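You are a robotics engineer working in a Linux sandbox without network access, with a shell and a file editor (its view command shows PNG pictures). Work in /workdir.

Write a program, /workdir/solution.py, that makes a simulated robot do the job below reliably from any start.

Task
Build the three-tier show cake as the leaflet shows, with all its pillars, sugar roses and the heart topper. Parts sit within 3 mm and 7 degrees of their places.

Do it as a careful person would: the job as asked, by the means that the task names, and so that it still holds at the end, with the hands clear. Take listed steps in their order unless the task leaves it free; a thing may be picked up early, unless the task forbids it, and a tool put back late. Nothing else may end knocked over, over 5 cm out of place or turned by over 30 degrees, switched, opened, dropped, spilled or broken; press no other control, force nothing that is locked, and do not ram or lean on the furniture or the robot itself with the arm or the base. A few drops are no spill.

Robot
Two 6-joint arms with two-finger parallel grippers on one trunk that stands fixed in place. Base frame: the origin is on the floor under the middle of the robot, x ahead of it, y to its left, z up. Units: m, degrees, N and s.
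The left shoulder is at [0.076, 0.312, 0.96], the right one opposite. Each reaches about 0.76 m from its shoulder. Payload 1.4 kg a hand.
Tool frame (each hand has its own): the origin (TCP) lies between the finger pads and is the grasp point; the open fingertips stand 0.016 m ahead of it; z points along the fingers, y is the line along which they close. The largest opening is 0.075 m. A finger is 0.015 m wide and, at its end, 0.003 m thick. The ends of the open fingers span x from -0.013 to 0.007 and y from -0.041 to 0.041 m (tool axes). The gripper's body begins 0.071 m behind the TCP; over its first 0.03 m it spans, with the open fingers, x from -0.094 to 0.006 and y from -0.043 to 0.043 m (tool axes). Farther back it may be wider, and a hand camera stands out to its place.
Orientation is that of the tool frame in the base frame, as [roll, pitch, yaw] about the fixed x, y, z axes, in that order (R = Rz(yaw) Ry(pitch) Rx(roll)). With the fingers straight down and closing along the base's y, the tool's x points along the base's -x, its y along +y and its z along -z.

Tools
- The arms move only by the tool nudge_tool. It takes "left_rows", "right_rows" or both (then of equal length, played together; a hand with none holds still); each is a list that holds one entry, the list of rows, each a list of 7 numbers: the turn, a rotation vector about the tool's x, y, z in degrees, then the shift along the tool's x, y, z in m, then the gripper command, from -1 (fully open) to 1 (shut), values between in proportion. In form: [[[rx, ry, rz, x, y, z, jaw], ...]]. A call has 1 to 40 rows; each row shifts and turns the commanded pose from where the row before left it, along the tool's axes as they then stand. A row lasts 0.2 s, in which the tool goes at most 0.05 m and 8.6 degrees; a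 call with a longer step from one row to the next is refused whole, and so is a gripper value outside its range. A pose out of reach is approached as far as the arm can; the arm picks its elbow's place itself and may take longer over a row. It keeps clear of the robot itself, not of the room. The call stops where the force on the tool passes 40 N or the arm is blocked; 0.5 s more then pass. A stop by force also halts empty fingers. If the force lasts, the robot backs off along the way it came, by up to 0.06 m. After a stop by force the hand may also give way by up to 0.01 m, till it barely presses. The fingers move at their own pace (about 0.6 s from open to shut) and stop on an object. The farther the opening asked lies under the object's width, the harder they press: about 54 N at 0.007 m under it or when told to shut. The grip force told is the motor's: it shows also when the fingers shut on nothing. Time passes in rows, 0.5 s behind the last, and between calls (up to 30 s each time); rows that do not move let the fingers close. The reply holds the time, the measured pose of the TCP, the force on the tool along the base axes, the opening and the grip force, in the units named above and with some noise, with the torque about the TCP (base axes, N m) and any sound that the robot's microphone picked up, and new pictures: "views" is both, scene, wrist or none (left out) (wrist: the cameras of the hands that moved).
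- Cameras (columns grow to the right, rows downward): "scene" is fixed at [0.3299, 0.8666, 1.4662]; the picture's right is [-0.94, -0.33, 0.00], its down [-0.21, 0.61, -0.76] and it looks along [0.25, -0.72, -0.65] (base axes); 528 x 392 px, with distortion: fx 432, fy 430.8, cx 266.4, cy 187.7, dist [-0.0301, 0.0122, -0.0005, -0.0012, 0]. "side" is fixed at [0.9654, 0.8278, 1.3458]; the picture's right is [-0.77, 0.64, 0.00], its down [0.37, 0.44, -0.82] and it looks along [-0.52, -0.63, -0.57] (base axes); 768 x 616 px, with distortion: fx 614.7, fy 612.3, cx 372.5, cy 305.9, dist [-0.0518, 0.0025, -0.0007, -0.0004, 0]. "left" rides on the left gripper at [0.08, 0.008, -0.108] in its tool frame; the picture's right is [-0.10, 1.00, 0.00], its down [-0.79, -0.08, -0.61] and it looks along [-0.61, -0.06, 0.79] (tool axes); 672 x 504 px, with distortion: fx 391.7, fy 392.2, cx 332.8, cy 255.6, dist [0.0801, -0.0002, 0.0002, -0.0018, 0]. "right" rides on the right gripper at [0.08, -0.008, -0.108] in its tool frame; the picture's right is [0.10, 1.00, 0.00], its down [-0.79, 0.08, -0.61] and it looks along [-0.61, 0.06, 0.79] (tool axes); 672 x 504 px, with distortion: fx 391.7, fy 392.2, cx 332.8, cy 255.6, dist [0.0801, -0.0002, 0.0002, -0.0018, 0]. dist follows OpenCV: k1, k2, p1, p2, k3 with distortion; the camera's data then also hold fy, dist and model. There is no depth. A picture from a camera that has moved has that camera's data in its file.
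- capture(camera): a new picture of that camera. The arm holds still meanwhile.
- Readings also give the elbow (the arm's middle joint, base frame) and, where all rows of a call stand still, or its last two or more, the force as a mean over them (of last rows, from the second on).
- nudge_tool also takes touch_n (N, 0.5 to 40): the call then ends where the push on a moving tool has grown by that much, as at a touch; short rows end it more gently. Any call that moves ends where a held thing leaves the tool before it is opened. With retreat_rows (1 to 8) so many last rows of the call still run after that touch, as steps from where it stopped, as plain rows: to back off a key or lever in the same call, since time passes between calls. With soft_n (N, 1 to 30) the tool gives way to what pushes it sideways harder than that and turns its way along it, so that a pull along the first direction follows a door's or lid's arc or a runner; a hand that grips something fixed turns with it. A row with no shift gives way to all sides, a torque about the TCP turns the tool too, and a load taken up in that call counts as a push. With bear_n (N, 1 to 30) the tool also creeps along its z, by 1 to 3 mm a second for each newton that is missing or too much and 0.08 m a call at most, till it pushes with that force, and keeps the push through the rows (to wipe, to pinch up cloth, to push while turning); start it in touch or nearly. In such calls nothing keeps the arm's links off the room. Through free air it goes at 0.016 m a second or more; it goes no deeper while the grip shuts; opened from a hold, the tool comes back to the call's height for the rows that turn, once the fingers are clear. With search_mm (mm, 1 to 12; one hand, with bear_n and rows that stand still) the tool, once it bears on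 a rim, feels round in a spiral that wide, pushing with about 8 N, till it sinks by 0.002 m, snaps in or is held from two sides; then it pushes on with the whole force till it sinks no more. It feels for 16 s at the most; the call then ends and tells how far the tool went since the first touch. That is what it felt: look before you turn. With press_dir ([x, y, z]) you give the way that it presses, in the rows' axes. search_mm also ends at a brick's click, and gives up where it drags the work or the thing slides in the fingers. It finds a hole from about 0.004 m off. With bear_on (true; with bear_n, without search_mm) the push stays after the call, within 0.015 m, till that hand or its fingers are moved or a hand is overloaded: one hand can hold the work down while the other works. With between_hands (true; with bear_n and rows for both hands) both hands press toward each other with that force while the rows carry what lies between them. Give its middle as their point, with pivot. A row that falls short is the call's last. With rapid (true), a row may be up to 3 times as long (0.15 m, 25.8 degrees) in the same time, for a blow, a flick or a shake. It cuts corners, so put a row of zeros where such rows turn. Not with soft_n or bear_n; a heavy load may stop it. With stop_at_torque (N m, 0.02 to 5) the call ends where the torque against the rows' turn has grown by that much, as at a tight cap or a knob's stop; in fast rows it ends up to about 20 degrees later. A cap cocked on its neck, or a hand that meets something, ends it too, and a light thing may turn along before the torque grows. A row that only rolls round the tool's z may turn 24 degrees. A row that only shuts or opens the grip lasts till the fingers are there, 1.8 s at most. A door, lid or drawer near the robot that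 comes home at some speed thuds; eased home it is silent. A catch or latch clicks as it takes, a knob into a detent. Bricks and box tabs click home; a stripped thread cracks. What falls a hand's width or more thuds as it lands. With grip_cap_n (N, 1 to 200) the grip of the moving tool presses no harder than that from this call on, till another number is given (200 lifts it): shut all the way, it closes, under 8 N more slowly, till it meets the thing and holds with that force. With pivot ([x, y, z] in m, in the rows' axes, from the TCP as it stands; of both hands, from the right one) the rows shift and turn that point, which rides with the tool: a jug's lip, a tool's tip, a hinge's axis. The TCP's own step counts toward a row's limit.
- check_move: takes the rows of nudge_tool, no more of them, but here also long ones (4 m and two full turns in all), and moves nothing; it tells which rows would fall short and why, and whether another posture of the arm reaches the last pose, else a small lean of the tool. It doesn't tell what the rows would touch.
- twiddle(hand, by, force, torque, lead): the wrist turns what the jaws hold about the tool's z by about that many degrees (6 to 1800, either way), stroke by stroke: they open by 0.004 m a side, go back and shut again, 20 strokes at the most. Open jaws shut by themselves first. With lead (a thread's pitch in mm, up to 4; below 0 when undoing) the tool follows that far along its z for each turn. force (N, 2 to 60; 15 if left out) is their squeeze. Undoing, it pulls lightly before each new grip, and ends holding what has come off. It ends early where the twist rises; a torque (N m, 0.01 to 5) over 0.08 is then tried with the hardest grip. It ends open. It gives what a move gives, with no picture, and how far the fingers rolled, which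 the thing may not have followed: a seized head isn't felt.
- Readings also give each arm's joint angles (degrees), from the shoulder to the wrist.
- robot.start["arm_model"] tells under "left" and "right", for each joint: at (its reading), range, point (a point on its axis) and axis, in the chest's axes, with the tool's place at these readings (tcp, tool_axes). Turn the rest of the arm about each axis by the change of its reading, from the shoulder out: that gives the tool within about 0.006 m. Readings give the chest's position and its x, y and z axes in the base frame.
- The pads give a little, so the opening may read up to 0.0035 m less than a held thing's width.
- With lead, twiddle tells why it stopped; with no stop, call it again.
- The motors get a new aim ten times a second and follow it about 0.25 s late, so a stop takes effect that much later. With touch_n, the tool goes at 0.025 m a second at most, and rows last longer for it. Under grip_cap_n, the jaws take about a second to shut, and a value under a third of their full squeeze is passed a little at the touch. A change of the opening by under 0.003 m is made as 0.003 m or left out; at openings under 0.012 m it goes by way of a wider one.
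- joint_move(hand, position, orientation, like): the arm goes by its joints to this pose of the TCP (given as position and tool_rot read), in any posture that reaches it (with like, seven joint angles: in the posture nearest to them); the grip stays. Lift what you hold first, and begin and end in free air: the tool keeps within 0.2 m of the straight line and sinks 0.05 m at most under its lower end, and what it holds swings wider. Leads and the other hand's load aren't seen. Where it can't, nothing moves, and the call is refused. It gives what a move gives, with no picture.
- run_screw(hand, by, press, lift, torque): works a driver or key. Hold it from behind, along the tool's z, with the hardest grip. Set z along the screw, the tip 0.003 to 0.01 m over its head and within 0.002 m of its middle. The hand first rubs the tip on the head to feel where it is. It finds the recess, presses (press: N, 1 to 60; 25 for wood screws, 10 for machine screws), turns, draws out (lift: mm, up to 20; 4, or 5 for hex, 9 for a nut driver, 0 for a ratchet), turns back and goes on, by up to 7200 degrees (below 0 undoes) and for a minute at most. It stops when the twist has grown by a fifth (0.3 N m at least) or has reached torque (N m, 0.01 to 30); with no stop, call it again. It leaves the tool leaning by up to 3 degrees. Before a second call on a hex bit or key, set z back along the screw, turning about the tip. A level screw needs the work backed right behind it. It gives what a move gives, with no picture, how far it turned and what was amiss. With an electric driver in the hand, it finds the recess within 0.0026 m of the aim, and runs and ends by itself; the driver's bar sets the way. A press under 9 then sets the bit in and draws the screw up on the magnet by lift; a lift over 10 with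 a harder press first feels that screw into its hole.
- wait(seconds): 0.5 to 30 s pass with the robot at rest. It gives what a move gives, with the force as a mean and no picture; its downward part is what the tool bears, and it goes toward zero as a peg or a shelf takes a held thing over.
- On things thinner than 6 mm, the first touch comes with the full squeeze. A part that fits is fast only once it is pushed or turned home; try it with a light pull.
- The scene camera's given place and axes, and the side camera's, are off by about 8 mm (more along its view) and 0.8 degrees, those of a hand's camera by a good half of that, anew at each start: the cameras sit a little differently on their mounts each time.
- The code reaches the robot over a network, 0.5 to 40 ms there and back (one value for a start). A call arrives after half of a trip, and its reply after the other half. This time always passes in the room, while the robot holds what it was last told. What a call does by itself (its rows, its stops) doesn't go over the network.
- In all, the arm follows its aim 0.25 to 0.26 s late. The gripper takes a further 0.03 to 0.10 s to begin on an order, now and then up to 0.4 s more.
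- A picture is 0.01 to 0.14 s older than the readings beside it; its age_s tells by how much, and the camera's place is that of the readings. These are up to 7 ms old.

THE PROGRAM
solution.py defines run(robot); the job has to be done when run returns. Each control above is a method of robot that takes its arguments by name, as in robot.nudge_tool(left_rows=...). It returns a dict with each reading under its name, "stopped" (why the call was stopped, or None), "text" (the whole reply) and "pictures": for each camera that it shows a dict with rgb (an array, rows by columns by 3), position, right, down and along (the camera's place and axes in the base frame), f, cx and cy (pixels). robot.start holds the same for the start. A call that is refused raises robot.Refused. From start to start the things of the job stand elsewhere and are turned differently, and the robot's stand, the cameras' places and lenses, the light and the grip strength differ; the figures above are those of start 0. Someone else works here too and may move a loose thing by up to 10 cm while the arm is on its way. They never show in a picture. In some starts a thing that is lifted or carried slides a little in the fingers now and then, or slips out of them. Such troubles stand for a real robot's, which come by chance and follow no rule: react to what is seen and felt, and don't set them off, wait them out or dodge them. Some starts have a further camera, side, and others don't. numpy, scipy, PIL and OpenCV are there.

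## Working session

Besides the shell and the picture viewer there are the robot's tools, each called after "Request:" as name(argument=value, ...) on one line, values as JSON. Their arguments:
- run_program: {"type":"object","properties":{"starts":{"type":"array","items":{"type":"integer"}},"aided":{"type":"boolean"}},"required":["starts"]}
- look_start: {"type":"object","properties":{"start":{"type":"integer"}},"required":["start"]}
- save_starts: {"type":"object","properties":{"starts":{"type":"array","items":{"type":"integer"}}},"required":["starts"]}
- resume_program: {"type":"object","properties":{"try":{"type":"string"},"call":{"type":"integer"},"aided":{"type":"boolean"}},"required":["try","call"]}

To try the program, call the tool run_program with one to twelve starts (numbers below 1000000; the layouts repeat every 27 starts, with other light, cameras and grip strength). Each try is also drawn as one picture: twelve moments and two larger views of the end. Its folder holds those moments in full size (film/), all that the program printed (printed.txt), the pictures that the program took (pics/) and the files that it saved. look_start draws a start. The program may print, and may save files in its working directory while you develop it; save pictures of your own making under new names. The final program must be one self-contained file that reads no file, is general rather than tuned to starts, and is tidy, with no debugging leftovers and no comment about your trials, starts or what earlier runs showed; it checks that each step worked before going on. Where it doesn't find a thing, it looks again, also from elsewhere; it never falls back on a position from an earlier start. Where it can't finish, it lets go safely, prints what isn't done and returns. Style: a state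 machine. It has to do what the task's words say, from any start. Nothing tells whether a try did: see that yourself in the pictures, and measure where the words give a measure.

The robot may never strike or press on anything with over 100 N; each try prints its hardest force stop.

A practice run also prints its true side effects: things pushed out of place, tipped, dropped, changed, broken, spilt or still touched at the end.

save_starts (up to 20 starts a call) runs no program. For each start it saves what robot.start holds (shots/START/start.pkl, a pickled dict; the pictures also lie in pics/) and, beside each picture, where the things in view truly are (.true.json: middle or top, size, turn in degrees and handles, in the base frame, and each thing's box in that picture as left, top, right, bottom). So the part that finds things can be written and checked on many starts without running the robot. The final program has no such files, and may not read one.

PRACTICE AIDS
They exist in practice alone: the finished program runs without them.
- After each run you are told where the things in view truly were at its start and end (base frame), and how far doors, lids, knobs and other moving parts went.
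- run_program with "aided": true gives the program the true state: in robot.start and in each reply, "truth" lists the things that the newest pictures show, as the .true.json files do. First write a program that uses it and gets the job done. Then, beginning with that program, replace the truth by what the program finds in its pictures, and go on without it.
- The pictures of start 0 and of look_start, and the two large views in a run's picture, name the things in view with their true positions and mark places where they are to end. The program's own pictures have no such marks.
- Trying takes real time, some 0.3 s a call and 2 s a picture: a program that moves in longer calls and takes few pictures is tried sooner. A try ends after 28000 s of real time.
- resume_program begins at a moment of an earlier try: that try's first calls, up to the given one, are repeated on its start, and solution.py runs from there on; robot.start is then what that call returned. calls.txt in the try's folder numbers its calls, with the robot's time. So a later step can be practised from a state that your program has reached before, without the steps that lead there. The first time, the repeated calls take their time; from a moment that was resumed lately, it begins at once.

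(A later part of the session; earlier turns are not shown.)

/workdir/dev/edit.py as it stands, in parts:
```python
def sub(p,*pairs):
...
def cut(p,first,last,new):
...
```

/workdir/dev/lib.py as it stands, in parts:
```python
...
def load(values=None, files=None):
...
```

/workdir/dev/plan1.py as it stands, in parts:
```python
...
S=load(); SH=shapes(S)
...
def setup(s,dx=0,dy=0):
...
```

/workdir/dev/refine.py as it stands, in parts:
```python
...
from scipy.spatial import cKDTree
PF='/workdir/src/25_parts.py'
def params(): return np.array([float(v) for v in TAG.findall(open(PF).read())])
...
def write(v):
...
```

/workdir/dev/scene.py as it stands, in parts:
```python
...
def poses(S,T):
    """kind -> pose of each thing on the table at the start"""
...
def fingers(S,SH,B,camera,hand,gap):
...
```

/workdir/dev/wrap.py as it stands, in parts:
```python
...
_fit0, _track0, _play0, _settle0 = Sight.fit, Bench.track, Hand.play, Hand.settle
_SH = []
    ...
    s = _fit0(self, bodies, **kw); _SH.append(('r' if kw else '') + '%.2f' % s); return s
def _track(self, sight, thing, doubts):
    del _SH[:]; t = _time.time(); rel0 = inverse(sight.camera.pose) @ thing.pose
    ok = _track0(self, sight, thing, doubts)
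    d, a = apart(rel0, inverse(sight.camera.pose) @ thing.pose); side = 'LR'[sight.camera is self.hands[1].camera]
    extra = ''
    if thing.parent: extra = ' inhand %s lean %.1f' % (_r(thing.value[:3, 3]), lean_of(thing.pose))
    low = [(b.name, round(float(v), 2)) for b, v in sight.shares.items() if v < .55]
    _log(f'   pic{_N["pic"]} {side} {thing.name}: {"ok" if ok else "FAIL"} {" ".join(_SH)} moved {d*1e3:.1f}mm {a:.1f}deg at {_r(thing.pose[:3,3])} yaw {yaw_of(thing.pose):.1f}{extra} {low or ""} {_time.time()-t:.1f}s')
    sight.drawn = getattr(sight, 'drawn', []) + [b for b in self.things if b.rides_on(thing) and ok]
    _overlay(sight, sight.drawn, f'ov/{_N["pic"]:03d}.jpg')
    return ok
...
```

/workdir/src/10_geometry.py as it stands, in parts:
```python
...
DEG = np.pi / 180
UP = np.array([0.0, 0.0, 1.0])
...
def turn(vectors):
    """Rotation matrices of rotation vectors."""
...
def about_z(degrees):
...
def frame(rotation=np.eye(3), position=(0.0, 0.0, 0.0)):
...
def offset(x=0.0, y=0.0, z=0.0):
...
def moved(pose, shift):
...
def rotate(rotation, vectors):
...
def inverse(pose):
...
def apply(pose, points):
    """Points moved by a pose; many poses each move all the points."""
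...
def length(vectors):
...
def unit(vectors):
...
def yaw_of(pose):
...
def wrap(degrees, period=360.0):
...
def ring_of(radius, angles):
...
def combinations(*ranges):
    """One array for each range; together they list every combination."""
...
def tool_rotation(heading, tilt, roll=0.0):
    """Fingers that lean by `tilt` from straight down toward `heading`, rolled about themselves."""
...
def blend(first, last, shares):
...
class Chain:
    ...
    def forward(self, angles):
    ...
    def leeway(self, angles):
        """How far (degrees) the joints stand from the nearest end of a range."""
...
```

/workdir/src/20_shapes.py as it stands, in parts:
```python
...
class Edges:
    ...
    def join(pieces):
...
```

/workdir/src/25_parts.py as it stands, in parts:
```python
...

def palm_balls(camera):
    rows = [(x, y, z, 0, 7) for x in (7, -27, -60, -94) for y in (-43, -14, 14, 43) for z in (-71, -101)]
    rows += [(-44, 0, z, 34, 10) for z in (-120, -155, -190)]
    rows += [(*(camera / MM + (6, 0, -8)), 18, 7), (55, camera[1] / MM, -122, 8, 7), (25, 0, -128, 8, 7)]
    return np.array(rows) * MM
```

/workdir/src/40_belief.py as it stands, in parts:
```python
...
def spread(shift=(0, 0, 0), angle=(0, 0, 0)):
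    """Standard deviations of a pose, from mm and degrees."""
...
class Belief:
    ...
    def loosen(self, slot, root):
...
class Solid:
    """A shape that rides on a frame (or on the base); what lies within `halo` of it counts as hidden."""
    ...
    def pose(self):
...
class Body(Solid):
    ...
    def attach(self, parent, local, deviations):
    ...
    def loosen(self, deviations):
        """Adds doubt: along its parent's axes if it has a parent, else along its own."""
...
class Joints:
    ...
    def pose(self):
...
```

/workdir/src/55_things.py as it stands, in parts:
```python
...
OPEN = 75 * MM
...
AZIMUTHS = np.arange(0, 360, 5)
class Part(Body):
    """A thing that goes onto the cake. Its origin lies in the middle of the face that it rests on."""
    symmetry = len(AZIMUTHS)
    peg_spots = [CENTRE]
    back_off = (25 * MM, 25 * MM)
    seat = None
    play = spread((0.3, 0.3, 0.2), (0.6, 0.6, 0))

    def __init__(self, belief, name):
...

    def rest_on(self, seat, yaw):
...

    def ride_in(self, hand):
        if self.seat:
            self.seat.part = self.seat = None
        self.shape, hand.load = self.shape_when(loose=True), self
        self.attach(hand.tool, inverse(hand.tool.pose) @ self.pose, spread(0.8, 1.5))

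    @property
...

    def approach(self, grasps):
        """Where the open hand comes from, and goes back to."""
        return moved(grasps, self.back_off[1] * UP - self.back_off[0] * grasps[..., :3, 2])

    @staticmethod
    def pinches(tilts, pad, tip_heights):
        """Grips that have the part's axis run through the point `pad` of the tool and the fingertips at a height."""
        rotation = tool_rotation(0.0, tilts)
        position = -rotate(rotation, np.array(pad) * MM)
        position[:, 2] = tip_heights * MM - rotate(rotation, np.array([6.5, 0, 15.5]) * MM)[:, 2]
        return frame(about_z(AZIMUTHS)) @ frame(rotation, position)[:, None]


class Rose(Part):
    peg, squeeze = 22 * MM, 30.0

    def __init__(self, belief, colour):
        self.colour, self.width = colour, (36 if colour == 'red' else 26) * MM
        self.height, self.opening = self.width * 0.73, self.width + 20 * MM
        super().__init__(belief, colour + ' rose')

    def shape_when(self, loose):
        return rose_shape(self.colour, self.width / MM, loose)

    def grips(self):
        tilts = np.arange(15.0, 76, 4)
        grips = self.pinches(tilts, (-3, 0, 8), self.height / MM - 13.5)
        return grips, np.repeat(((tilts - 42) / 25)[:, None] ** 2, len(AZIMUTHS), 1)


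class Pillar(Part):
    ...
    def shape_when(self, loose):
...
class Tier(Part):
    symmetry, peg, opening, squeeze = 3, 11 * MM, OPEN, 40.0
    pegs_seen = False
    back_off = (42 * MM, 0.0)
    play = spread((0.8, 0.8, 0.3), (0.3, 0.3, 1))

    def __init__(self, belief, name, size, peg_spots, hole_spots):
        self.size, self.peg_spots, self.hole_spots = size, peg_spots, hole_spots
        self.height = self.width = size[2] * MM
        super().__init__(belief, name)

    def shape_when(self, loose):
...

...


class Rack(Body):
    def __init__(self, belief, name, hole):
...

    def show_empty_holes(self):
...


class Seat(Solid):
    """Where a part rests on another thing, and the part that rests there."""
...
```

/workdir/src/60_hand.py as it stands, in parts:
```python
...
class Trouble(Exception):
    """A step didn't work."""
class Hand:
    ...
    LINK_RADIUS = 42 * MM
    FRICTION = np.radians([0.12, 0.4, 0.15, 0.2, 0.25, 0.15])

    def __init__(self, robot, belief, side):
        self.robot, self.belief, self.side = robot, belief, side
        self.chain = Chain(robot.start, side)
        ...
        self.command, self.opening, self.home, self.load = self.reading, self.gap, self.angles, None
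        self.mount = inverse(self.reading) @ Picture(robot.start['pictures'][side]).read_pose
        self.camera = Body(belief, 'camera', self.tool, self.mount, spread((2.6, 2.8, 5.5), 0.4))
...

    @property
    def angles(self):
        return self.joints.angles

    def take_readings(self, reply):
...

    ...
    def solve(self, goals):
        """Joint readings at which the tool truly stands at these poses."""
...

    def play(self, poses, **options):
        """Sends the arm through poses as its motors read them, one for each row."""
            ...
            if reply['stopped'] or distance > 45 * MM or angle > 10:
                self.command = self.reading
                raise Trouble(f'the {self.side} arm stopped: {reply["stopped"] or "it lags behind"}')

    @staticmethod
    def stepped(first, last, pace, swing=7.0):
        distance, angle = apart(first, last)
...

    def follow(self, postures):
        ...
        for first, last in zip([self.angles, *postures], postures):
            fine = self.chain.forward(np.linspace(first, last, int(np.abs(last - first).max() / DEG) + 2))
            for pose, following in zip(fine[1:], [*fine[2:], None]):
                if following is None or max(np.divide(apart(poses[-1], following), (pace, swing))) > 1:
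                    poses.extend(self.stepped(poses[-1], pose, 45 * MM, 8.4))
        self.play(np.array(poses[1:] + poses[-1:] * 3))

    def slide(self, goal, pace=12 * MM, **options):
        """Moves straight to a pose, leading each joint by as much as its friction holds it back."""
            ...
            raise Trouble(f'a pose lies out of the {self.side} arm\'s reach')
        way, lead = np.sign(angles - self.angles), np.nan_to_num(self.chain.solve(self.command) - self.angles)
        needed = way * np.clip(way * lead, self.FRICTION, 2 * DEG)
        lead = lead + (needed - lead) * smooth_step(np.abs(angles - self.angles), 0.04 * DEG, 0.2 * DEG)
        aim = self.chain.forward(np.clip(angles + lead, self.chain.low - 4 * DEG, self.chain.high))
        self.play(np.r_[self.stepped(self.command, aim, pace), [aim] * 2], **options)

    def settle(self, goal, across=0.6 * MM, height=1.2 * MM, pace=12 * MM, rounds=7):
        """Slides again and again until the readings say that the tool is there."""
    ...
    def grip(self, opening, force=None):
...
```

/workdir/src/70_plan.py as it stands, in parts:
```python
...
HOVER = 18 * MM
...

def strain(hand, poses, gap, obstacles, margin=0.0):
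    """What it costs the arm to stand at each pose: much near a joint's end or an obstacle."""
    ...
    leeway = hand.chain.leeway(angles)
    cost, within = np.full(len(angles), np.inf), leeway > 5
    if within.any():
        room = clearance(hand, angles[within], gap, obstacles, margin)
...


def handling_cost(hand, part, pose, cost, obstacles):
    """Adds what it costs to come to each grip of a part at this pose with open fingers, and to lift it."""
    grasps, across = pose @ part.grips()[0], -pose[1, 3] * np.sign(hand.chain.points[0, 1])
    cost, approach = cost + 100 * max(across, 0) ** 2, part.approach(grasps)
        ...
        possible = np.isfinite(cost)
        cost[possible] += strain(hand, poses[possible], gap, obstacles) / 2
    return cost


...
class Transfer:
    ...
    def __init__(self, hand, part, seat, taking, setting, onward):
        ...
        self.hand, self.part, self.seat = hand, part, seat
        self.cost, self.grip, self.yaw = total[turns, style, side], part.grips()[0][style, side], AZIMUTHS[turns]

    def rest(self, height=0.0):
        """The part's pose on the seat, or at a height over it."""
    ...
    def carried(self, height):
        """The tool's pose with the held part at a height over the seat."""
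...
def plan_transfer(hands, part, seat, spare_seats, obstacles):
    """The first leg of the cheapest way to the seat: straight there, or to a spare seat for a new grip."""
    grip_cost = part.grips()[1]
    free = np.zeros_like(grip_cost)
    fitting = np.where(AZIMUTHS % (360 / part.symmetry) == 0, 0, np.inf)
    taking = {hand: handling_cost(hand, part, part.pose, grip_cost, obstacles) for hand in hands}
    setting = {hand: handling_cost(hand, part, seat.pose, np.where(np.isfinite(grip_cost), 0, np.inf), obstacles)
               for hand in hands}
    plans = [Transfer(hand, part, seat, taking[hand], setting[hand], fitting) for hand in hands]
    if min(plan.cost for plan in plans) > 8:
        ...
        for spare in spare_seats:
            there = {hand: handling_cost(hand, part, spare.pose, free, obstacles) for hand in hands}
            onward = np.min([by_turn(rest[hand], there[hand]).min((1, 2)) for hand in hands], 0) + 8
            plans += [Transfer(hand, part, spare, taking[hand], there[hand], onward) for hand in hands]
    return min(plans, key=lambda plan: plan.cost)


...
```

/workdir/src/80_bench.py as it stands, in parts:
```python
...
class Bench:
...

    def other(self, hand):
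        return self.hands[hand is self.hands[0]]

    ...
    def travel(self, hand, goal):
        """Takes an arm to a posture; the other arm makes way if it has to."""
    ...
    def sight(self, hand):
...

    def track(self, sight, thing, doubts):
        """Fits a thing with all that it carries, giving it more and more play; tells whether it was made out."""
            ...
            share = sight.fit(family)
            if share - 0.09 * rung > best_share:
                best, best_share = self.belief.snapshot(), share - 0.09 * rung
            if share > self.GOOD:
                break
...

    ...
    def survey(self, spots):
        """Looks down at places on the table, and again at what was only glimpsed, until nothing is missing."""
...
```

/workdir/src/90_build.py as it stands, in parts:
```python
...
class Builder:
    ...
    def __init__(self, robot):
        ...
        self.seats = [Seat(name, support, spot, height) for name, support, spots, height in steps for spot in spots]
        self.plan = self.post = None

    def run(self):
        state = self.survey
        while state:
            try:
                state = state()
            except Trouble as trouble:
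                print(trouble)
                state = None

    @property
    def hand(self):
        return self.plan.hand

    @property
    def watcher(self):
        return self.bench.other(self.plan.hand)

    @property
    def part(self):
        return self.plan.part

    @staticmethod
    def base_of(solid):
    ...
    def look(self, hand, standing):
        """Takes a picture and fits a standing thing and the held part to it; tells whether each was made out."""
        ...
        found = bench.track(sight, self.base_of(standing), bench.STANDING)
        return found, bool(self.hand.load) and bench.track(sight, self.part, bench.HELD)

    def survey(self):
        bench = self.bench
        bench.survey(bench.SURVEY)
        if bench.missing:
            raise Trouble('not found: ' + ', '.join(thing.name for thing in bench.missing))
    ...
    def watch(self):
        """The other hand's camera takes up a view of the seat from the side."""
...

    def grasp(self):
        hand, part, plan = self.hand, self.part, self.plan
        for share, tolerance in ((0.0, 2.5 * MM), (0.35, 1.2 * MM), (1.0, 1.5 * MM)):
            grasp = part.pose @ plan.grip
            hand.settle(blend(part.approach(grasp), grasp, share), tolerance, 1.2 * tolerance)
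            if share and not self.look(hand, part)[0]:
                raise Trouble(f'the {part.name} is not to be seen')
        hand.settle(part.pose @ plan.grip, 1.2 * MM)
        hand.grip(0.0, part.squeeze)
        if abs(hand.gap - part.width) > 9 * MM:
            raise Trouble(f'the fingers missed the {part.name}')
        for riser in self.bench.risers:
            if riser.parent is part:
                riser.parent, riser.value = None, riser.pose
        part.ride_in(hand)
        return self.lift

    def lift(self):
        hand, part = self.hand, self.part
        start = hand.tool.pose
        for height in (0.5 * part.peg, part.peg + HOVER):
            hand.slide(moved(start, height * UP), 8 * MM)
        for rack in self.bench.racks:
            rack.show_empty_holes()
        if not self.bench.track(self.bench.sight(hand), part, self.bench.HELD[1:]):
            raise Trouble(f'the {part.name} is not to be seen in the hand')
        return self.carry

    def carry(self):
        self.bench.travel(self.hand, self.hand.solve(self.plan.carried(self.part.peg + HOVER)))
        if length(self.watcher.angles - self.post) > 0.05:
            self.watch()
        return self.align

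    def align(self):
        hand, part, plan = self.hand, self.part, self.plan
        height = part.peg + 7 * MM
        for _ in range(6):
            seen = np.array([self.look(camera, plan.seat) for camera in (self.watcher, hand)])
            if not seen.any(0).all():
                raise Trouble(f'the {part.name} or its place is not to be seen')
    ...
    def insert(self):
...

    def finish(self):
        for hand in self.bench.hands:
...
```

```bash
cd /workdir && cat dev/edit.py && cat > tmp/e1.py <<'E'
import sys; sys.path.insert(0,'dev')
from edit import *
sub('src/55_things.py',
'''    back_off = (25 * MM, 25 * MM)
    seat = None
''','''    weight, least_leeway = 0.0, 5.0
    seat = None
''',
'''    def ride_in(self, hand):
        if self.seat:
            self.seat.part = self.seat = None
        self.shape, hand.load = self.shape_when(loose=True), self
        self.attach(hand.tool, inverse(hand.tool.pose) @ self.pose, spread(0.8, 1.5))
''','''    def ride_in(self, hand, grip, hold):
        """The fingers have closed on it at about `grip`; they centre it, and it settles toward `hold`."""
        if self.seat:
            self.seat.part = self.seat = None
        self.shape, hand.load = self.shape_when(loose=True), self
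        local = inverse(hold) @ grip @ inverse(hand.tool.pose) @ self.pose
        local[1, 3] = inverse(hold)[1, 3]
        self.attach(hand.tool, local, spread(0.8, 1.5))
''',
'''        return moved(grasps, self.back_off[1] * UP - self.back_off[0] * grasps[..., :3, 2])
''','''        return moved(grasps, 25 * MM * (UP - grasps[..., :3, 2]))

    def holds(self):
        """The grips as they are once the part has settled between the fingers."""
        return self.grips()[0]
''',
'''    symmetry, peg, opening, squeeze = 3, 11 * MM, OPEN, 40.0
    pegs_seen = False
    back_off = (42 * MM, 0.0)
''','''    symmetry, peg, opening, squeeze, least_leeway = 3, 11 * MM, OPEN, 50.0, 8.0
    pegs_seen = False
''',
'''        self.height = self.width = size[2] * MM
''','''        self.height = self.width = size[2] * MM
        self.weight = 4.3e-6 * size[1] ** 2 * size[2]
''')
cut('src/55_things.py','''    def grips(self):
        """Aslant''','''class Rack(Body):''','''    def approach(self, grasps):
        return moved(grasps, -0.7 * self.size[0] * MM * unit(grasps[..., :3, 2] * (1, 1, 0)))

    def styles(self):
        """Level grips, with a finger on the icing and one under the plate, each with a dip (degrees) for taking."""
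        plate, radius, height = self.size
        dips, rolls, sides = combinations((2, 4, 6, 8), (-90, 90), (-40, -20, 0, 20, 40) if radius > 60 else (-10, 0, 10))
        tips = np.sqrt(max(radius - 21, 31) ** 2 - np.maximum(np.abs(sides) - 6, 0) ** 2)
        return frame(tool_rotation(0.0, 90.0, rolls), np.c_[-tips - 15.5, sides, 0 * sides + height / 2] * MM), dips * DEG

    def holds(self):
        return frame(about_z(AZIMUTHS)) @ self.styles()[0][:, None]

    def grips(self):
        """Fingers that dip toward their tips tip the tier as they close, till it lies flat between them."""
        level, dips = self.styles()
        rim = apply(inverse(level), np.c_[ring_of(self.size[0] * MM, AZIMUTHS), 0 * AZIMUTHS])
        depth = 15.5 * MM - np.where(on_finger(rim, 0.0), rim[..., 2], 0).min(1)
        width = self.height / np.cos(dips) + depth * np.sin(dips)
        pivot = (level[:, 0, 3] + 15.5 * MM - depth)[:, None] * (1, 0, 0)
        tipped = frame(turn(np.outer(dips, (0, 1, 0))), pivot) @ moved(level, (width - self.height)[:, None] / 2 * UP - pivot)
        blocked = on_finger(apply(inverse(self.holds()), self.peg_tips), 8 * MM).any(-1)
        cost = 2 * (4.4 * MM / np.maximum(OPEN - width, MM)) ** 4 + (dips / 0.15) ** 2 + (level[:, 1, 3] / 0.05) ** 2
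        return frame(about_z(AZIMUTHS)) @ tipped[:, None], cost[:, None] + np.where(blocked, np.inf, 0)


''')
sub('src/25_parts.py','''def palm_balls(camera):''','''def on_finger(points, margin):
    """Whether points (in the tool's axes) lie within a margin of a finger's outline, as seen along y."""
    across, back = points[..., 0], 15.5 * MM - points[..., 2]
    return (back > -margin) & (across < 6.5 * MM + margin) & (across + 0.88 * back > -6 * MM - 1.33 * margin)


def palm_balls(camera):''')
sub('src/60_hand.py',
'''    FRICTION = np.radians([0.12, 0.4, 0.15, 0.2, 0.25, 0.15])
''','''    FRICTION = np.radians([0.12, 0.4, 0.15, 0.2, 0.25, 0.15])
    MOST_LEAD = np.radians([0.8, 1.5, 1.5, 2.0, 2.0, 1.5])
    STIFFNESS = np.array([75, 75, 75, 11, 11, 11.0])
''',
'''        self.mount = inverse''','''        self.burden, self.bearing = 0.0, np.zeros(6)
        self.mount = inverse''',
'''    def play(self, poses''','''    def sag(self, angles):
        """By how much the joints give under the weight that the hand bears."""
        if not self.burden:
            return np.zeros_like(angles)
        links = self.chain.links(angles)
        arms = (links[..., 5:, :, :] @ self.chain.tool @ self.load.value)[..., :3, 3] - links[..., :3, 3]
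        arms -= rotate(links[..., :3, :3], self.chain.points)
        return self.burden * np.cross(rotate(links[..., :3, :3], self.chain.axes), arms)[..., 2] / self.STIFFNESS

    def play(self, poses''',
'''                self.command = self.reading
''','''                self.command, self.bearing = self.reading, np.zeros(6)
''',
'''            fine = self.chain.forward(np.linspace(first, last, int(np.abs(last - first).max() / DEG) + 2))
''','''            fine = np.linspace(first, last, int(np.abs(last - first).max() / DEG) + 2)
            fine = self.chain.forward(np.clip(fine + self.sag(fine), self.chain.low - 4 * DEG, self.chain.high))
''',
'''        self.play(np.array(poses[1:] + poses[-1:] * 3))
''','''        self.bearing = self.sag(postures[-1])
        self.play(np.array(poses[1:] + poses[-1:] * 3))
''',
'''        way, lead = np.sign(angles - self.angles), np.nan_to_num(self.chain.solve(self.command) - self.angles)
        needed = way * np.clip(way * lead, self.FRICTION, 2 * DEG)
''','''        way, lead = np.sign(angles - self.angles), np.nan_to_num(self.chain.solve(self.command) - self.angles - self.bearing)
        needed = way * np.clip(way * lead, self.FRICTION, self.MOST_LEAD)
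''',
'''        aim = self.chain.forward(np.clip(angles + lead, self''','''        self.bearing = self.sag(angles)
        aim = self.chain.forward(np.clip(angles + lead + self.bearing, self''')
sub('src/70_plan.py',
'''def strain(hand, poses, gap, obstacles, margin=0.0):''','''def strain(hand, poses, gap, obstacles, margin=0.0, least_leeway=5.0):''',
'''leeway > 5
''','''leeway > least_leeway
''',
'''def handling_cost(hand, part, pose, cost, obstacles):
    """Adds what it costs to come to each grip of a part at this pose with open fingers, and to lift it."""
    grasps, across = pose @ part.grips()[0], -pose''','''def handling_cost(hand, part, pose, grips, cost, obstacles):
    """Adds what it costs to come to each grip of a part at this pose with open fingers, and to lift it."""
    grasps, across = pose @ grips, -pose''',
'''poses[possible], gap, obstacles) / 2''','''poses[possible], gap, obstacles, least_leeway=part.least_leeway) / 2''',
'''AZIMUTHS[turns]
''','''AZIMUTHS[turns]
        self.hold = part.holds()[style, side]
''',
'''    grip_cost = part.grips()[1]
    free = np.zeros_like(grip_cost)
''','''    grips, grip_cost = part.grips()
    free = np.where(np.isfinite(grip_cost), 0, np.inf)
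''',
'''part.pose, grip_cost, obstacles)''','''part.pose, grips, grip_cost, obstacles)''',
'''    setting = {hand: handling_cost(hand, part, seat.pose, np.where(np.isfinite(grip_cost), 0, np.inf), obstacles)
               for hand in hands}
''','''    setting = {hand: handling_cost(hand, part, seat.pose, part.holds(), free, obstacles) for hand in hands}
''',
'''spare.pose, free, obstacles)''','''spare.pose, grips, free, obstacles)''',
'''for hand in hands], 0) + 8
''','''for hand in hands], 0) + 8
            if isinstance(part, Tier):
                onward += np.where(np.abs(wrap(AZIMUTHS)) <= 60, -8, np.inf)
''')
E
python3 tmp/e1.py; cat > dev/plan5.py <<'E'
from plan1 import *
MM=S.MM
dx=float(sys.argv[3]) if len(sys.argv)>3 else 0
for s in range(int(sys.argv[1]),int(sys.argv[2])):
    x=setup(s,dx) or (s+27<40 and setup(s+27,dx))
    if not x: continue
    H,fixed,parts=x; L=[b for b in fixed if b.name=='large'][0]; line=f'{s:2d} {L.pose[0,3]:.2f}|'; t0=time.time()
    steps=[('red',(0,0),87)]+[('pink',p,87) for p in S.ROSE_SPOTS]+[('long',p,87) for p in S.LONG_PILLAR_SPOTS]+[('medium',(0,0),149),('yellow',(0,0),215)]+[('short',p,215) for p in S.SHORT_PILLAR_SPOTS]+[('small',(0,0),261)]
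    for k,spot,z in steps:
        seat=S.Seat(k,L,spot,z); p=[p for p in parts if p.name.startswith(k) and not p.seat][0]
        for leg in range(3*(k in('medium','small'))):
            spare=[S.Solid(None,p.pose,None)]
            t=S.plan_transfer(H.values(),p,seat,spare,S.ROOM+fixed+[o for o in parts if o is not p])
            tilt=np.degrees(np.arccos(-t.grip[2,2])); side=S.inverse(t.hold)[0,3]*1e3
            lw=[t.hand.chain.leeway(t.hand.solve(q)) for q in (p.pose@t.grip,t.rest()@(t.hold if t.seat is seat else t.grip))]
            line+=f' {k[0]}{t.hand.side[0].upper()}{tilt:.0f} x{side:.0f} cost {t.cost:.0f} lw {lw[0]:.0f},{lw[1]:.0f}'
            if t.seat is seat: break
            p.value=t.rest(); line+=f' turn {S.wrap(t.yaw):.0f} >'
        p.value=seat.pose; p.seat=seat
    print(line,f'{time.time()-t0:.0f}s',flush=True)
E
python3 -u dev/plan5.py 0 27
```

```text
def sub(p,*pairs):
    p='/workdir/'+(p if '/' in p else 'src/'+p); s=open(p).read()
    for a,b in zip(pairs[::2],pairs[1::2]):
        assert a in s,(p,a); s=s.replace(a,b)
    open(p,'w').write(s)
def cut(p,first,last,new):
    p='/workdir/'+(p if '/' in p else 'src/'+p); s=open(p).read(); a=s.index(first); b=s.index(last,a) if last else len(s)
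    open(p,'w').write(s[:a]+new+s[b:])
 0 0.61| mL86 x40 cost 2 lw 22,28 sR82 x0 cost 3 lw 16,28 2s
 1 0.60| mL86 x20 cost 3 lw 13,28 sR86 x0 cost 0 lw 32,28 2s
 2 0.57| mL88 x-40 cost inf lw -38,12 sR84 x0 cost 1 lw 25,28 1s
 3 0.61| mL84 x40 cost 7 lw 15,21 sR82 x10 cost 1 lw 21,28 2s
 4 0.60| mL82 x20 cost 21 lw 11,18 turn -10 > mL84 x20 cost 11 lw 12,17 turn -5 > mL84 x-20 cost 6 lw 11,15 sR86 x10 cost 0 lw 26,28 4s
 5 0.58| mL82 x0 cost 12 lw 27,16 turn 15 > mL86 x40 cost 4 lw 27,17 sR82 x0 cost 4 lw 16,21 3s
 6 0.60| mL84 x0 cost 9 lw 19,16 turn -15 > mL86 x20 cost 5 lw 9,16 sR82 x0 cost 2 lw 21,28 3s
 7 0.60| mL82 x0 cost 20 lw 18,15 turn 15 > mL86 x40 cost 4 lw 20,18 sR84 x0 cost 4 lw 14,20 3s
 8 0.61| mL86 x0 cost 6 lw 18,21 turn 10 > mL88 x40 cost 3 lw 22,18 sR82 x-10 cost 3 lw 21,28 3s
 9 0.59| mL88 x-40 cost inf lw -49,12 sR86 x-10 cost 1 lw 29,28 2s
10 0.54| mL84 x0 cost 12 lw 15,15 turn 25 > mL88 x40 cost 3 lw 24,19 sR82 x0 cost 2 lw 19,28 2s
11 0.60| mL86 x-20 cost 6 lw 25,15 turn 10 > mL88 x40 cost 3 lw 24,18 sR82 x-10 cost 2 lw 17,28 3s
12 0.56| mL88 x-40 cost inf lw -17,10 sR82 x-10 cost 3 lw 15,28 1s
13 0.56| mL88 x-40 cost inf lw -48,12 sR86 x-10 cost 0 lw 27,28 1s
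14 0.63| mL88 x-40 cost inf lw -35,20 sR82 x10 cost 2 lw 14,28 2s
15 0.59| mL88 x-40 cost inf lw -39,12 sR82 x10 cost 3 lw 9,28 2s
16 0.62| mL84 x20 cost 9 lw 18,28 turn -10 > mL86 x40 cost 5 lw 11,17 sR84 x-10 cost 1 lw 28,28 3s
17 0.58| mL88 x-40 cost inf lw -15,16 sR82 x0 cost 2 lw 15,28 1s
18 0.61| mL86 x40 cost 4 lw 16,20 sR82 x10 cost 2 lw 20,28 2s
19 0.59| mL84 x20 cost 4 lw 16,24 sR84 x0 cost 2 lw 17,28 1s
20 0.53| mL84 x40 cost 16 lw 15,18 turn 10 > mL84 x40 cost 9 lw 15,14 sR82 x10 cost 2 lw 19,26 2s
21 0.58| mL86 x0 cost 9 lw 15,22 turn -15 > mL84 x0 cost 6 lw 12,15 sR86 x0 cost 1 lw 25,28 3s
22 0.54| mL86 x20 cost 4 lw 13,18 sR86 x10 cost 1 lw 22,28 1s
23 0.56| mL86 x0 cost 6 lw 22,16 turn 10 > mL88 x40 cost 3 lw 26,17 sR82 x10 cost 4 lw 14,16 2s
24 0.61| mL86 x0 cost 5 lw 22,19 turn 15 > mL88 x40 cost 3 lw 27,18 sR82 x-10 cost 3 lw 16,28 3s
25 0.55| mL88 x-40 cost inf lw -15,7 sR82 x0 cost 2 lw 15,28 1s
26 0.61| mL82 x0 cost 14 lw 17,12 turn 5 > mL84 x0 cost 5 lw 15,18 sR82 x10 cost 3 lw 22,20 2s
```

```bash
cd /workdir && cat > dev/reach4.py <<'E'
from plan1 import *
MM=S.MM
def runs(az):
    az=np.sort(az)
    if not len(az): return '-'
    parts=np.split(az,np.nonzero(np.diff(az)>6)[0]+1); return ','.join('%d..%d'%(q[0],q[-1]) for q in parts)
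for s in map(int,sys.argv[1:]):
    x=setup(s) or (s+27<40 and setup(s+27))
    H,fixed,parts=x; L=[b for b in fixed if b.name=='large'][0]; p=[q for q in parts if q.name=='medium'][0]; hand=H['left']
    print(s,p.pose[:2,3].round(3),'yaw %.0f'%S.yaw_of(p.pose),'L',L.pose[:2,3].round(3),'yaw %.0f'%S.yaw_of(L.pose))
    g,c=p.grips(); level,dips=p.styles()
    pil=[S.Solid(None,L.pose@S.offset(*q,.087),SH['long']) for q in S.LONG_PILLAR_SPOTS]+[S.Solid(None,L.pose@S.offset(*q,.087),SH['pink']) for q in S.ROSE_SPOTS]
    for lw in (4,):
        p.least_leeway=lw
        t=S.handling_cost(hand,p,p.pose,g,np.zeros_like(c),S.ROOM+fixed+[o for o in parts if o is not p])
        p.least_leeway=8
        u=S.handling_cost(hand,p,L.pose@S.offset(z=.149),p.holds(),np.zeros_like(c),S.ROOM+fixed+pil)
        for i in range(len(g)):
            if np.isfinite(t[i]).any() and round(dips[i]/S.DEG) in(6,8): print('   dip %d roll %d side %3d cost %4.1f'%(round(dips[i]/S.DEG),np.sign(level[i,2,1]),round(level[i,1,3]*1e3),c[i].min()),'pick',runs(S.wrap(S.AZIMUTHS[np.isfinite(t[i])]+S.yaw_of(p.pose))),'place',runs(S.wrap(S.AZIMUTHS[np.isfinite(u[i])]+S.yaw_of(L.pose))))
E
python3 -u dev/reach4.py 9 25
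```

```text
9 [0.448 0.429] yaw 9 L [0.591 0.043] yaw -2
   dip 6 roll -1 side -20 cost  2.0 pick -31..-26 place -57..-52,13..13
   dip 6 roll -1 side   0 cost  1.6 pick -26..-21 place 18..23
   dip 6 roll -1 side  20 cost  1.9 pick -26..-21 place -72..-62,23..23
   dip 6 roll -1 side  40 cost  3.2 pick -26..-16 place -77..-42,23..28
   dip 8 roll -1 side -40 cost 125.9 pick -36..-26 place -72..-57
   dip 8 roll -1 side -20 cost  7.4 pick -31..-26 place -57..-52,13..13
   dip 8 roll -1 side   0 cost  5.4 pick -31..-21 place 18..23
   dip 8 roll -1 side  20 cost  6.2 pick -26..-16 place -72..-62,23..23
   dip 8 roll -1 side  40 cost 17.3 pick -26..-16 place -77..-42,23..28
25 [0.548 0.423] yaw -10 L [0.549 0.043] yaw -2
   dip 6 roll -1 side -40 cost  5.9 pick -45..-25 place -72..-67
   dip 6 roll -1 side -20 cost  2.0 pick -40..-25 place -
   dip 6 roll -1 side   0 cost  1.6 pick -35..-20 place -
   dip 6 roll -1 side  20 cost  1.9 pick -30..-20 place -72..-62
   dip 6 roll -1 side  40 cost  3.2 pick -30..-15 place -77..-52
   dip 6 roll 1 side  20 cost  2.0 pick -30..-30 place -77..-72,8..18
   dip 6 roll 1 side  40 cost  5.9 pick -30..-25 place -77..-67,13..23
   dip 8 roll -1 side -40 cost 125.9 pick -45..-25 place -72..-67
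   dip 8 roll -1 side -20 cost  7.4 pick -40..-20 place -
   dip 8 roll -1 side   0 cost  5.4 pick -35..-15 place -
   dip 8 roll -1 side  20 cost  6.2 pick -30..-15 place -72..-62
   dip 8 roll -1 side  40 cost 17.3 pick -30..-10 place -77..-52
   dip 8 roll 1 side  20 cost  7.4 pick -25..-25 place -77..-72,8..18
   dip 8 roll 1 side  40 cost 125.9 pick -25..-25 place -77..-67,13..23
```

```bash
cd /workdir && cat > tmp/e2.py <<'E'
import sys; sys.path.insert(0,'dev')
from edit import *
cut('src/55_things.py','''    def styles(self):''','''class Rack(Body):''','''    def bites(self, settled):
        """Grips with one fingertip on the icing and the other finger under the plate, and their widths.

        A deep bite tips the tier as the fingers close, till it lies flat between them. A short one, for
        fingers that have to dip more, keeps the tier level by friction.
        """
        plate, radius, height = self.size
        dips, rolls, sides = combinations((2, 4, 6, 8, 10, 12, 14, 16), (-90, 90), np.arange(-2, 3) * (20 if radius > 60 else 5))
        deep = dips <= 8
        tips = np.sqrt(np.where(deep, max(radius - 21, 31), plate - 0.4 * height) ** 2 - np.maximum(np.abs(sides) - 6, 0) ** 2)
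        level = frame(tool_rotation(0.0, 90.0, rolls), np.c_[-tips - 15.5, sides, 0 * sides] * MM)
        rim = apply(inverse(level), np.c_[ring_of(plate * MM, AZIMUTHS), 0 * AZIMUTHS])
        rim = tips + 15.5 - np.where(on_finger(rim, 0.0), rim[..., 2], 0).min(1) / MM
        if settled:
            dips = dips * ~deep
        else:
            tips = tips - deep * height * np.tan(dips * DEG)
        rotation, upward = tool_rotation(0.0, 90 - dips, rolls), np.c_[np.sin(dips * DEG), 0 * dips, np.cos(dips * DEG)]
        widths = height * upward[:, 2] + (rim - tips) * upward[:, 0]
        middle = np.c_[-tips, sides, 0 * sides + height] - 15.5 * rotation[:, :, 2] - widths[:, None] / 2 * upward
        cost = np.where(deep, (dips / 9) ** 2 + (sides / 50) ** 2, 4 + (dips / 12) ** 4 + (sides / 22) ** 4)
        return frame(about_z(AZIMUTHS)) @ frame(rotation, middle * MM)[:, None], widths * MM, cost

    def holds(self):
        return self.bites(settled=True)[0]

    def grips(self):
        grips, widths, cost = self.bites(settled=False)
        blocked = on_finger(apply(inverse(self.holds()), self.peg_tips), 8 * MM).any(-1)
        return grips, (cost + 2 * (4 * MM / np.maximum(OPEN - widths, MM)) ** 4)[:, None] + np.where(blocked, np.inf, 0)


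''')
sub('src/70_plan.py','''            if isinstance(part, Tier):
                onward += np.where(np.abs(wrap(AZIMUTHS)) <= 60, -8, np.inf)
''','')
sub('dev/plan5.py','spare=[S.Solid(None,p.pose,None)]','spare=[]','for leg in range(3*','for leg in range(1*')
E
python3 tmp/e2.py; python3 -u dev/plan5.py 0 27
```

```text
 0 0.61| mL86 x40 cost 2 lw 22,28 sR82 x5 cost 2 lw 17,28 6s
 1 0.60| mL86 x20 cost 2 lw 13,28 sR86 x0 cost 0 lw 32,28 6s
 2 0.57| mL78 x0 cost 7 lw 23,26 sR84 x0 cost 1 lw 25,28 5s
 3 0.61| mL80 x0 cost 6 lw 20,28 sR82 x10 cost 1 lw 21,28 5s
 4 0.60| mL80 x0 cost 6 lw 22,23 sR86 x10 cost 0 lw 26,28 6s
 5 0.58| mL80 x0 cost 6 lw 31,23 sR82 x0 cost 3 lw 16,21 6s
 6 0.60| mL80 x0 cost 6 lw 27,24 sR82 x5 cost 1 lw 22,28 5s
 7 0.60| mL80 x0 cost 6 lw 27,25 sR84 x0 cost 4 lw 14,20 5s
 8 0.61| mL80 x0 cost 5 lw 28,26 sR82 x-10 cost 3 lw 21,28 6s
 9 0.59| mL78 x0 cost 8 lw 16,29 sR86 x-10 cost 0 lw 29,28 6s
10 0.54| mL80 x0 cost 6 lw 30,18 sR82 x0 cost 2 lw 19,28 5s
11 0.60| mL80 x0 cost 5 lw 30,28 sR82 x-10 cost 2 lw 17,28 5s
12 0.56| mL80 x0 cost 7 lw 22,21 sR82 x-10 cost 3 lw 15,28 5s
13 0.56| mL80 x0 cost 8 lw 16,23 sR86 x-5 cost 0 lw 27,28 5s
14 0.63| mL80 x0 cost 7 lw 16,28 sR82 x10 cost 2 lw 14,28 6s
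15 0.59| mL80 x0 cost 7 lw 17,24 sR82 x10 cost 3 lw 9,28 6s
16 0.62| mL80 x0 cost 5 lw 27,24 sR86 x-5 cost 1 lw 24,28 5s
17 0.58| mL80 x0 cost 6 lw 24,24 sR82 x0 cost 2 lw 15,28 5s
18 0.61| mL84 x20 cost 4 lw 17,20 sR82 x5 cost 2 lw 19,28 6s
19 0.59| mL84 x20 cost 3 lw 16,24 sR84 x5 cost 1 lw 19,28 5s
20 0.53| mL78 x0 cost 7 lw 25,23 sR82 x10 cost 2 lw 24,20 6s
21 0.58| mL80 x0 cost 6 lw 32,23 sR86 x5 cost 1 lw 26,28 6s
22 0.54| mL84 x20 cost 4 lw 12,23 sR86 x10 cost 1 lw 22,28 5s
23 0.56| mL80 x0 cost 6 lw 27,25 sR82 x10 cost 4 lw 14,16 5s
24 0.61| mL80 x0 cost 5 lw 33,26 sR82 x-10 cost 3 lw 16,28 6s
25 0.55| mL78 x0 cost 7 lw 25,23 sR82 x0 cost 2 lw 15,28 5s
26 0.61| mL80 x20 cost 9 lw 16,13 sR82 x10 cost 2 lw 22,20 6s
```

```bash
cd /workdir && cat > tmp/e3.py <<'E'
import sys; sys.path.insert(0,'dev')
from edit import *
sub('src/55_things.py','''    weight, least_leeway = 0.0, 5.0
''','''    weight, least_leeway, stages = 0.0, 5.0, (0.35, 1.0)
''','''    pegs_seen = False
''','''    pegs_seen, stages = False, (0.45, 0.72, 1.0)
''')
sub('src/60_hand.py','''    @staticmethod
    def stepped''','''    def take_new_aim(self):
        """After a stop the arm's aim is unknown; this sets it to where the arm stands."""
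        angles = np.insert(self.angles / DEG, 2, 0.0)
        orientation = Rotation.from_matrix(self.reading[:3, :3]).as_euler('xyz', degrees=True)
        self.command, self.bearing = self.reading, np.zeros(6)
        self.take_readings(self.robot.joint_move(hand=self.side, position=self.reading[:3, 3].tolist(),
                                                 orientation=orientation.tolist(), like=angles.tolist()))

    @staticmethod
    def stepped''')
sub('src/80_bench.py','''    def track(self, sight, thing, doubts):''','''    def track(self, sight, thing, doubts, enough=GOOD, toll=0.09):''',
'''share - 0.09 * rung > best_share''','''share - toll * rung > best_share''',
'''share - 0.09 * rung''','''share - toll * rung''','if share > self.GOOD:','if share > enough:')
cut('src/90_build.py','''        self.plan = self.post = None''','''    @property
    def hand(''','''        self.plan = self.post = None
        self.misses = self.troubles = 0

    def run(self):
        state = self.survey
        while state:
            try:
                state = state()
            except Trouble as trouble:
                print(trouble)
                self.troubles += 1
                state = self.recover if self.troubles < 4 else None

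    def recover(self):
        hand = self.hand
        if hand.load:
            return None
        hand.grip(OPEN)
        hand.slide(self.part.approach(hand.tool.pose))
        self.bench.lose(self.base_of(self.part))
        self.bench.lose(self.bench.large)
        return self.survey

''')
sub('src/90_build.py','''        return found, bool(self.hand.load) and bench.track(sight, self.part, bench.HELD)
''','''        return found, bool(self.hand.load) and bench.track(sight, self.part, bench.HELD, 0.62, 0.14)
''',
'''        bench.survey(bench.SURVEY)
''','''        bench.survey([thing.pose[:2, 3] for thing in bench.missing if self.plan] + bench.SURVEY)
''')
sub('src/80_bench.py','''    def other(self, hand):''','''    def lose(self, thing):
        if thing not in self.missing:
            self.missing.append(thing)

    def other(self, hand):''')
cut('src/90_build.py','''    def grasp(self):''','''    def finish(self):''','''    def grasp(self):
        hand, part, plan = self.hand, self.part, self.plan
        for share in (0.0, *part.stages):
            grasp, tolerance = part.pose @ plan.grip, 1.2 * MM if share else 2.5 * MM
            hand.settle(blend(part.approach(grasp), grasp, share), tolerance, tolerance, rounds=4)
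            if share:
                self.look(hand, part)
        hand.settle(part.pose @ plan.grip, 1.2 * MM, rounds=3)
        hand.grip(0.0, part.squeeze)
        if abs(hand.gap - part.width) > 9 * MM:
            raise Trouble(f'the fingers missed the {part.name}')
        for riser in self.bench.risers:
            if riser.parent is part:
                riser.parent, riser.value = None, riser.pose
        self.lifted = part.pose
        part.ride_in(hand, plan.grip, plan.hold)
        return self.lift

    def lift(self):
        hand, part = self.hand, self.part
        start, hand.burden = hand.tool.pose, part.weight
        sunk = self.lifted[2, 3] - part.pose[2, 3]
        for height in (0.5 * part.peg, part.peg + HOVER):
            hand.slide(moved(start, (height + sunk) * UP), 8 * MM)
        for rack in self.bench.racks:
            rack.show_empty_holes()
        self.bench.track(self.bench.sight(hand), part, self.bench.HELD[1:], 0.62, 0.14)
        self.misses = 0
        return self.carry

    def carry(self):
        self.bench.travel(self.hand, self.hand.solve(self.plan.carried(self.part.peg + HOVER)))
        if length(self.watcher.angles - self.post) > 0.05:
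            self.watch()
        return self.align

    def align(self):
        hand, part, plan = self.hand, self.part, self.plan
        height = part.peg + 7 * MM
        for _ in range(6):
            if not any([self.look(camera, plan.seat)[0] for camera in (self.watcher, hand)]):
                raise Trouble(f'the place of the {part.name} is not to be seen')
            miss = apply(part.pose, part.peg_tips) - apply(plan.rest(height), part.peg_tips)
            if length(miss[:, :2]).max() < 1.5 * MM and np.abs(miss[:, 2]).max() < 3 * MM:
                return self.insert
            hand.settle(plan.carried(height), 1 * MM, 2 * MM, rounds=5)
        raise Trouble(f'the {part.name} does not come to rest over its place')

    def insert(self):
        hand, part, plan = self.hand, self.part, self.plan
        hand.settle(plan.carried(part.peg + 3 * MM), 0.8 * MM, 2 * MM, rounds=4)
        for height in (part.peg - 6 * MM, part.peg / 3, -1.5 * MM):
            for _ in range(3):
                hand.slide(plan.carried(height), 4 * MM)
                above = part.pose[2, 3] - plan.rest(height)[2, 3]
                if above < 2.5 * MM:
                    break
            if above > 3.5 * MM:
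                return self.aim_again
        self.look(self.watcher, plan.seat)
        return self.release

    def aim_again(self):
        """The peg stands on something: see where, then lift it off."""
        hand, part, plan = self.hand, self.part, self.plan
        self.misses += 1
        if self.misses > 4:
            raise Trouble(f'the {part.name} does not go in')
        part.loosen(spread((1.5, 0.5, 1.5), (2, 3, 1)))
        hand.tool.loosen(hand.SLACK)
        for camera in (self.watcher, hand):
            self.look(camera, plan.seat)
        hand.slide(moved(hand.tool.pose, (plan.rest(part.peg + 7 * MM) - part.pose)[2, 3] * UP), 4 * MM)
        return self.align

    def release(self):
        hand, part, plan = self.hand, self.part, self.plan
        grasp, hand.burden = hand.tool.pose, 0.0
        if part.weight:
            hand.slide(grasp)
        hand.grip(part.opening)
        hand.load = None
        part.rest_on(plan.seat, yaw_of(inverse(plan.seat.pose) @ part.pose))
        hand.settle(grasp, 1 * MM, 1.5 * MM, rounds=3)
        for share in part.stages:
            hand.slide(blend(grasp, part.approach(grasp), share))
        for rack in self.bench.racks:
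            rack.show_empty_holes()
        self.look(self.watcher, plan.seat)
        return self.choose

''')
sub('dev/wrap.py','''def _track(self, sight, thing, doubts):
    del _SH[:];''','''class _Pickler(_pickle.Pickler):
    def persistent_id(self, o):
        if isinstance(o, type) and globals().get(o.__name__) is o: return o.__name__
        if isinstance(o, _Robot): return 'robot'
        if isinstance(o, Picture): return 'picture'
def _dumps(o):
    import io; f = io.BytesIO(); _Pickler(f).dump(o); return f.getvalue()
def _track(self, sight, thing, doubts, *more):
    before = _dumps((self, sight, thing, doubts, more))
    del _SH[:];''',
'''_track0(self, sight, thing, doubts)
''','''_track0(self, sight, thing, doubts, *more)
    if (len(_SH) > 1 or not ok or thing.parent) and _N['pic'] > 4:
        import gzip; _os.makedirs('snap', exist_ok=True); gzip.open(f'snap/{_N["pic"]:03d}{"h" if thing.parent else "s"}.gz', 'wb', 1).write(before)
''')
E
python3 tmp/e3.py; dev/build.sh dev/wrap.py; python3 -c "import solution"; df -h /workdir | tail -1; du -sh runs/012_start20/*
```

```text
/dev/vda        252G  2.3G   79G   3% /
8.0K	runs/012_start20/calls.txt
2.7M	runs/012_start20/film
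1.4M	runs/012_start20/film.png
56K	runs/012_start20/log.txt
5.0M	runs/012_start20/ov
43M	runs/012_start20/pics
4.0K	runs/012_start20/printed.txt
2.2M	runs/012_start20/rec.pkl
88K	runs/012_start20/solution.py
```

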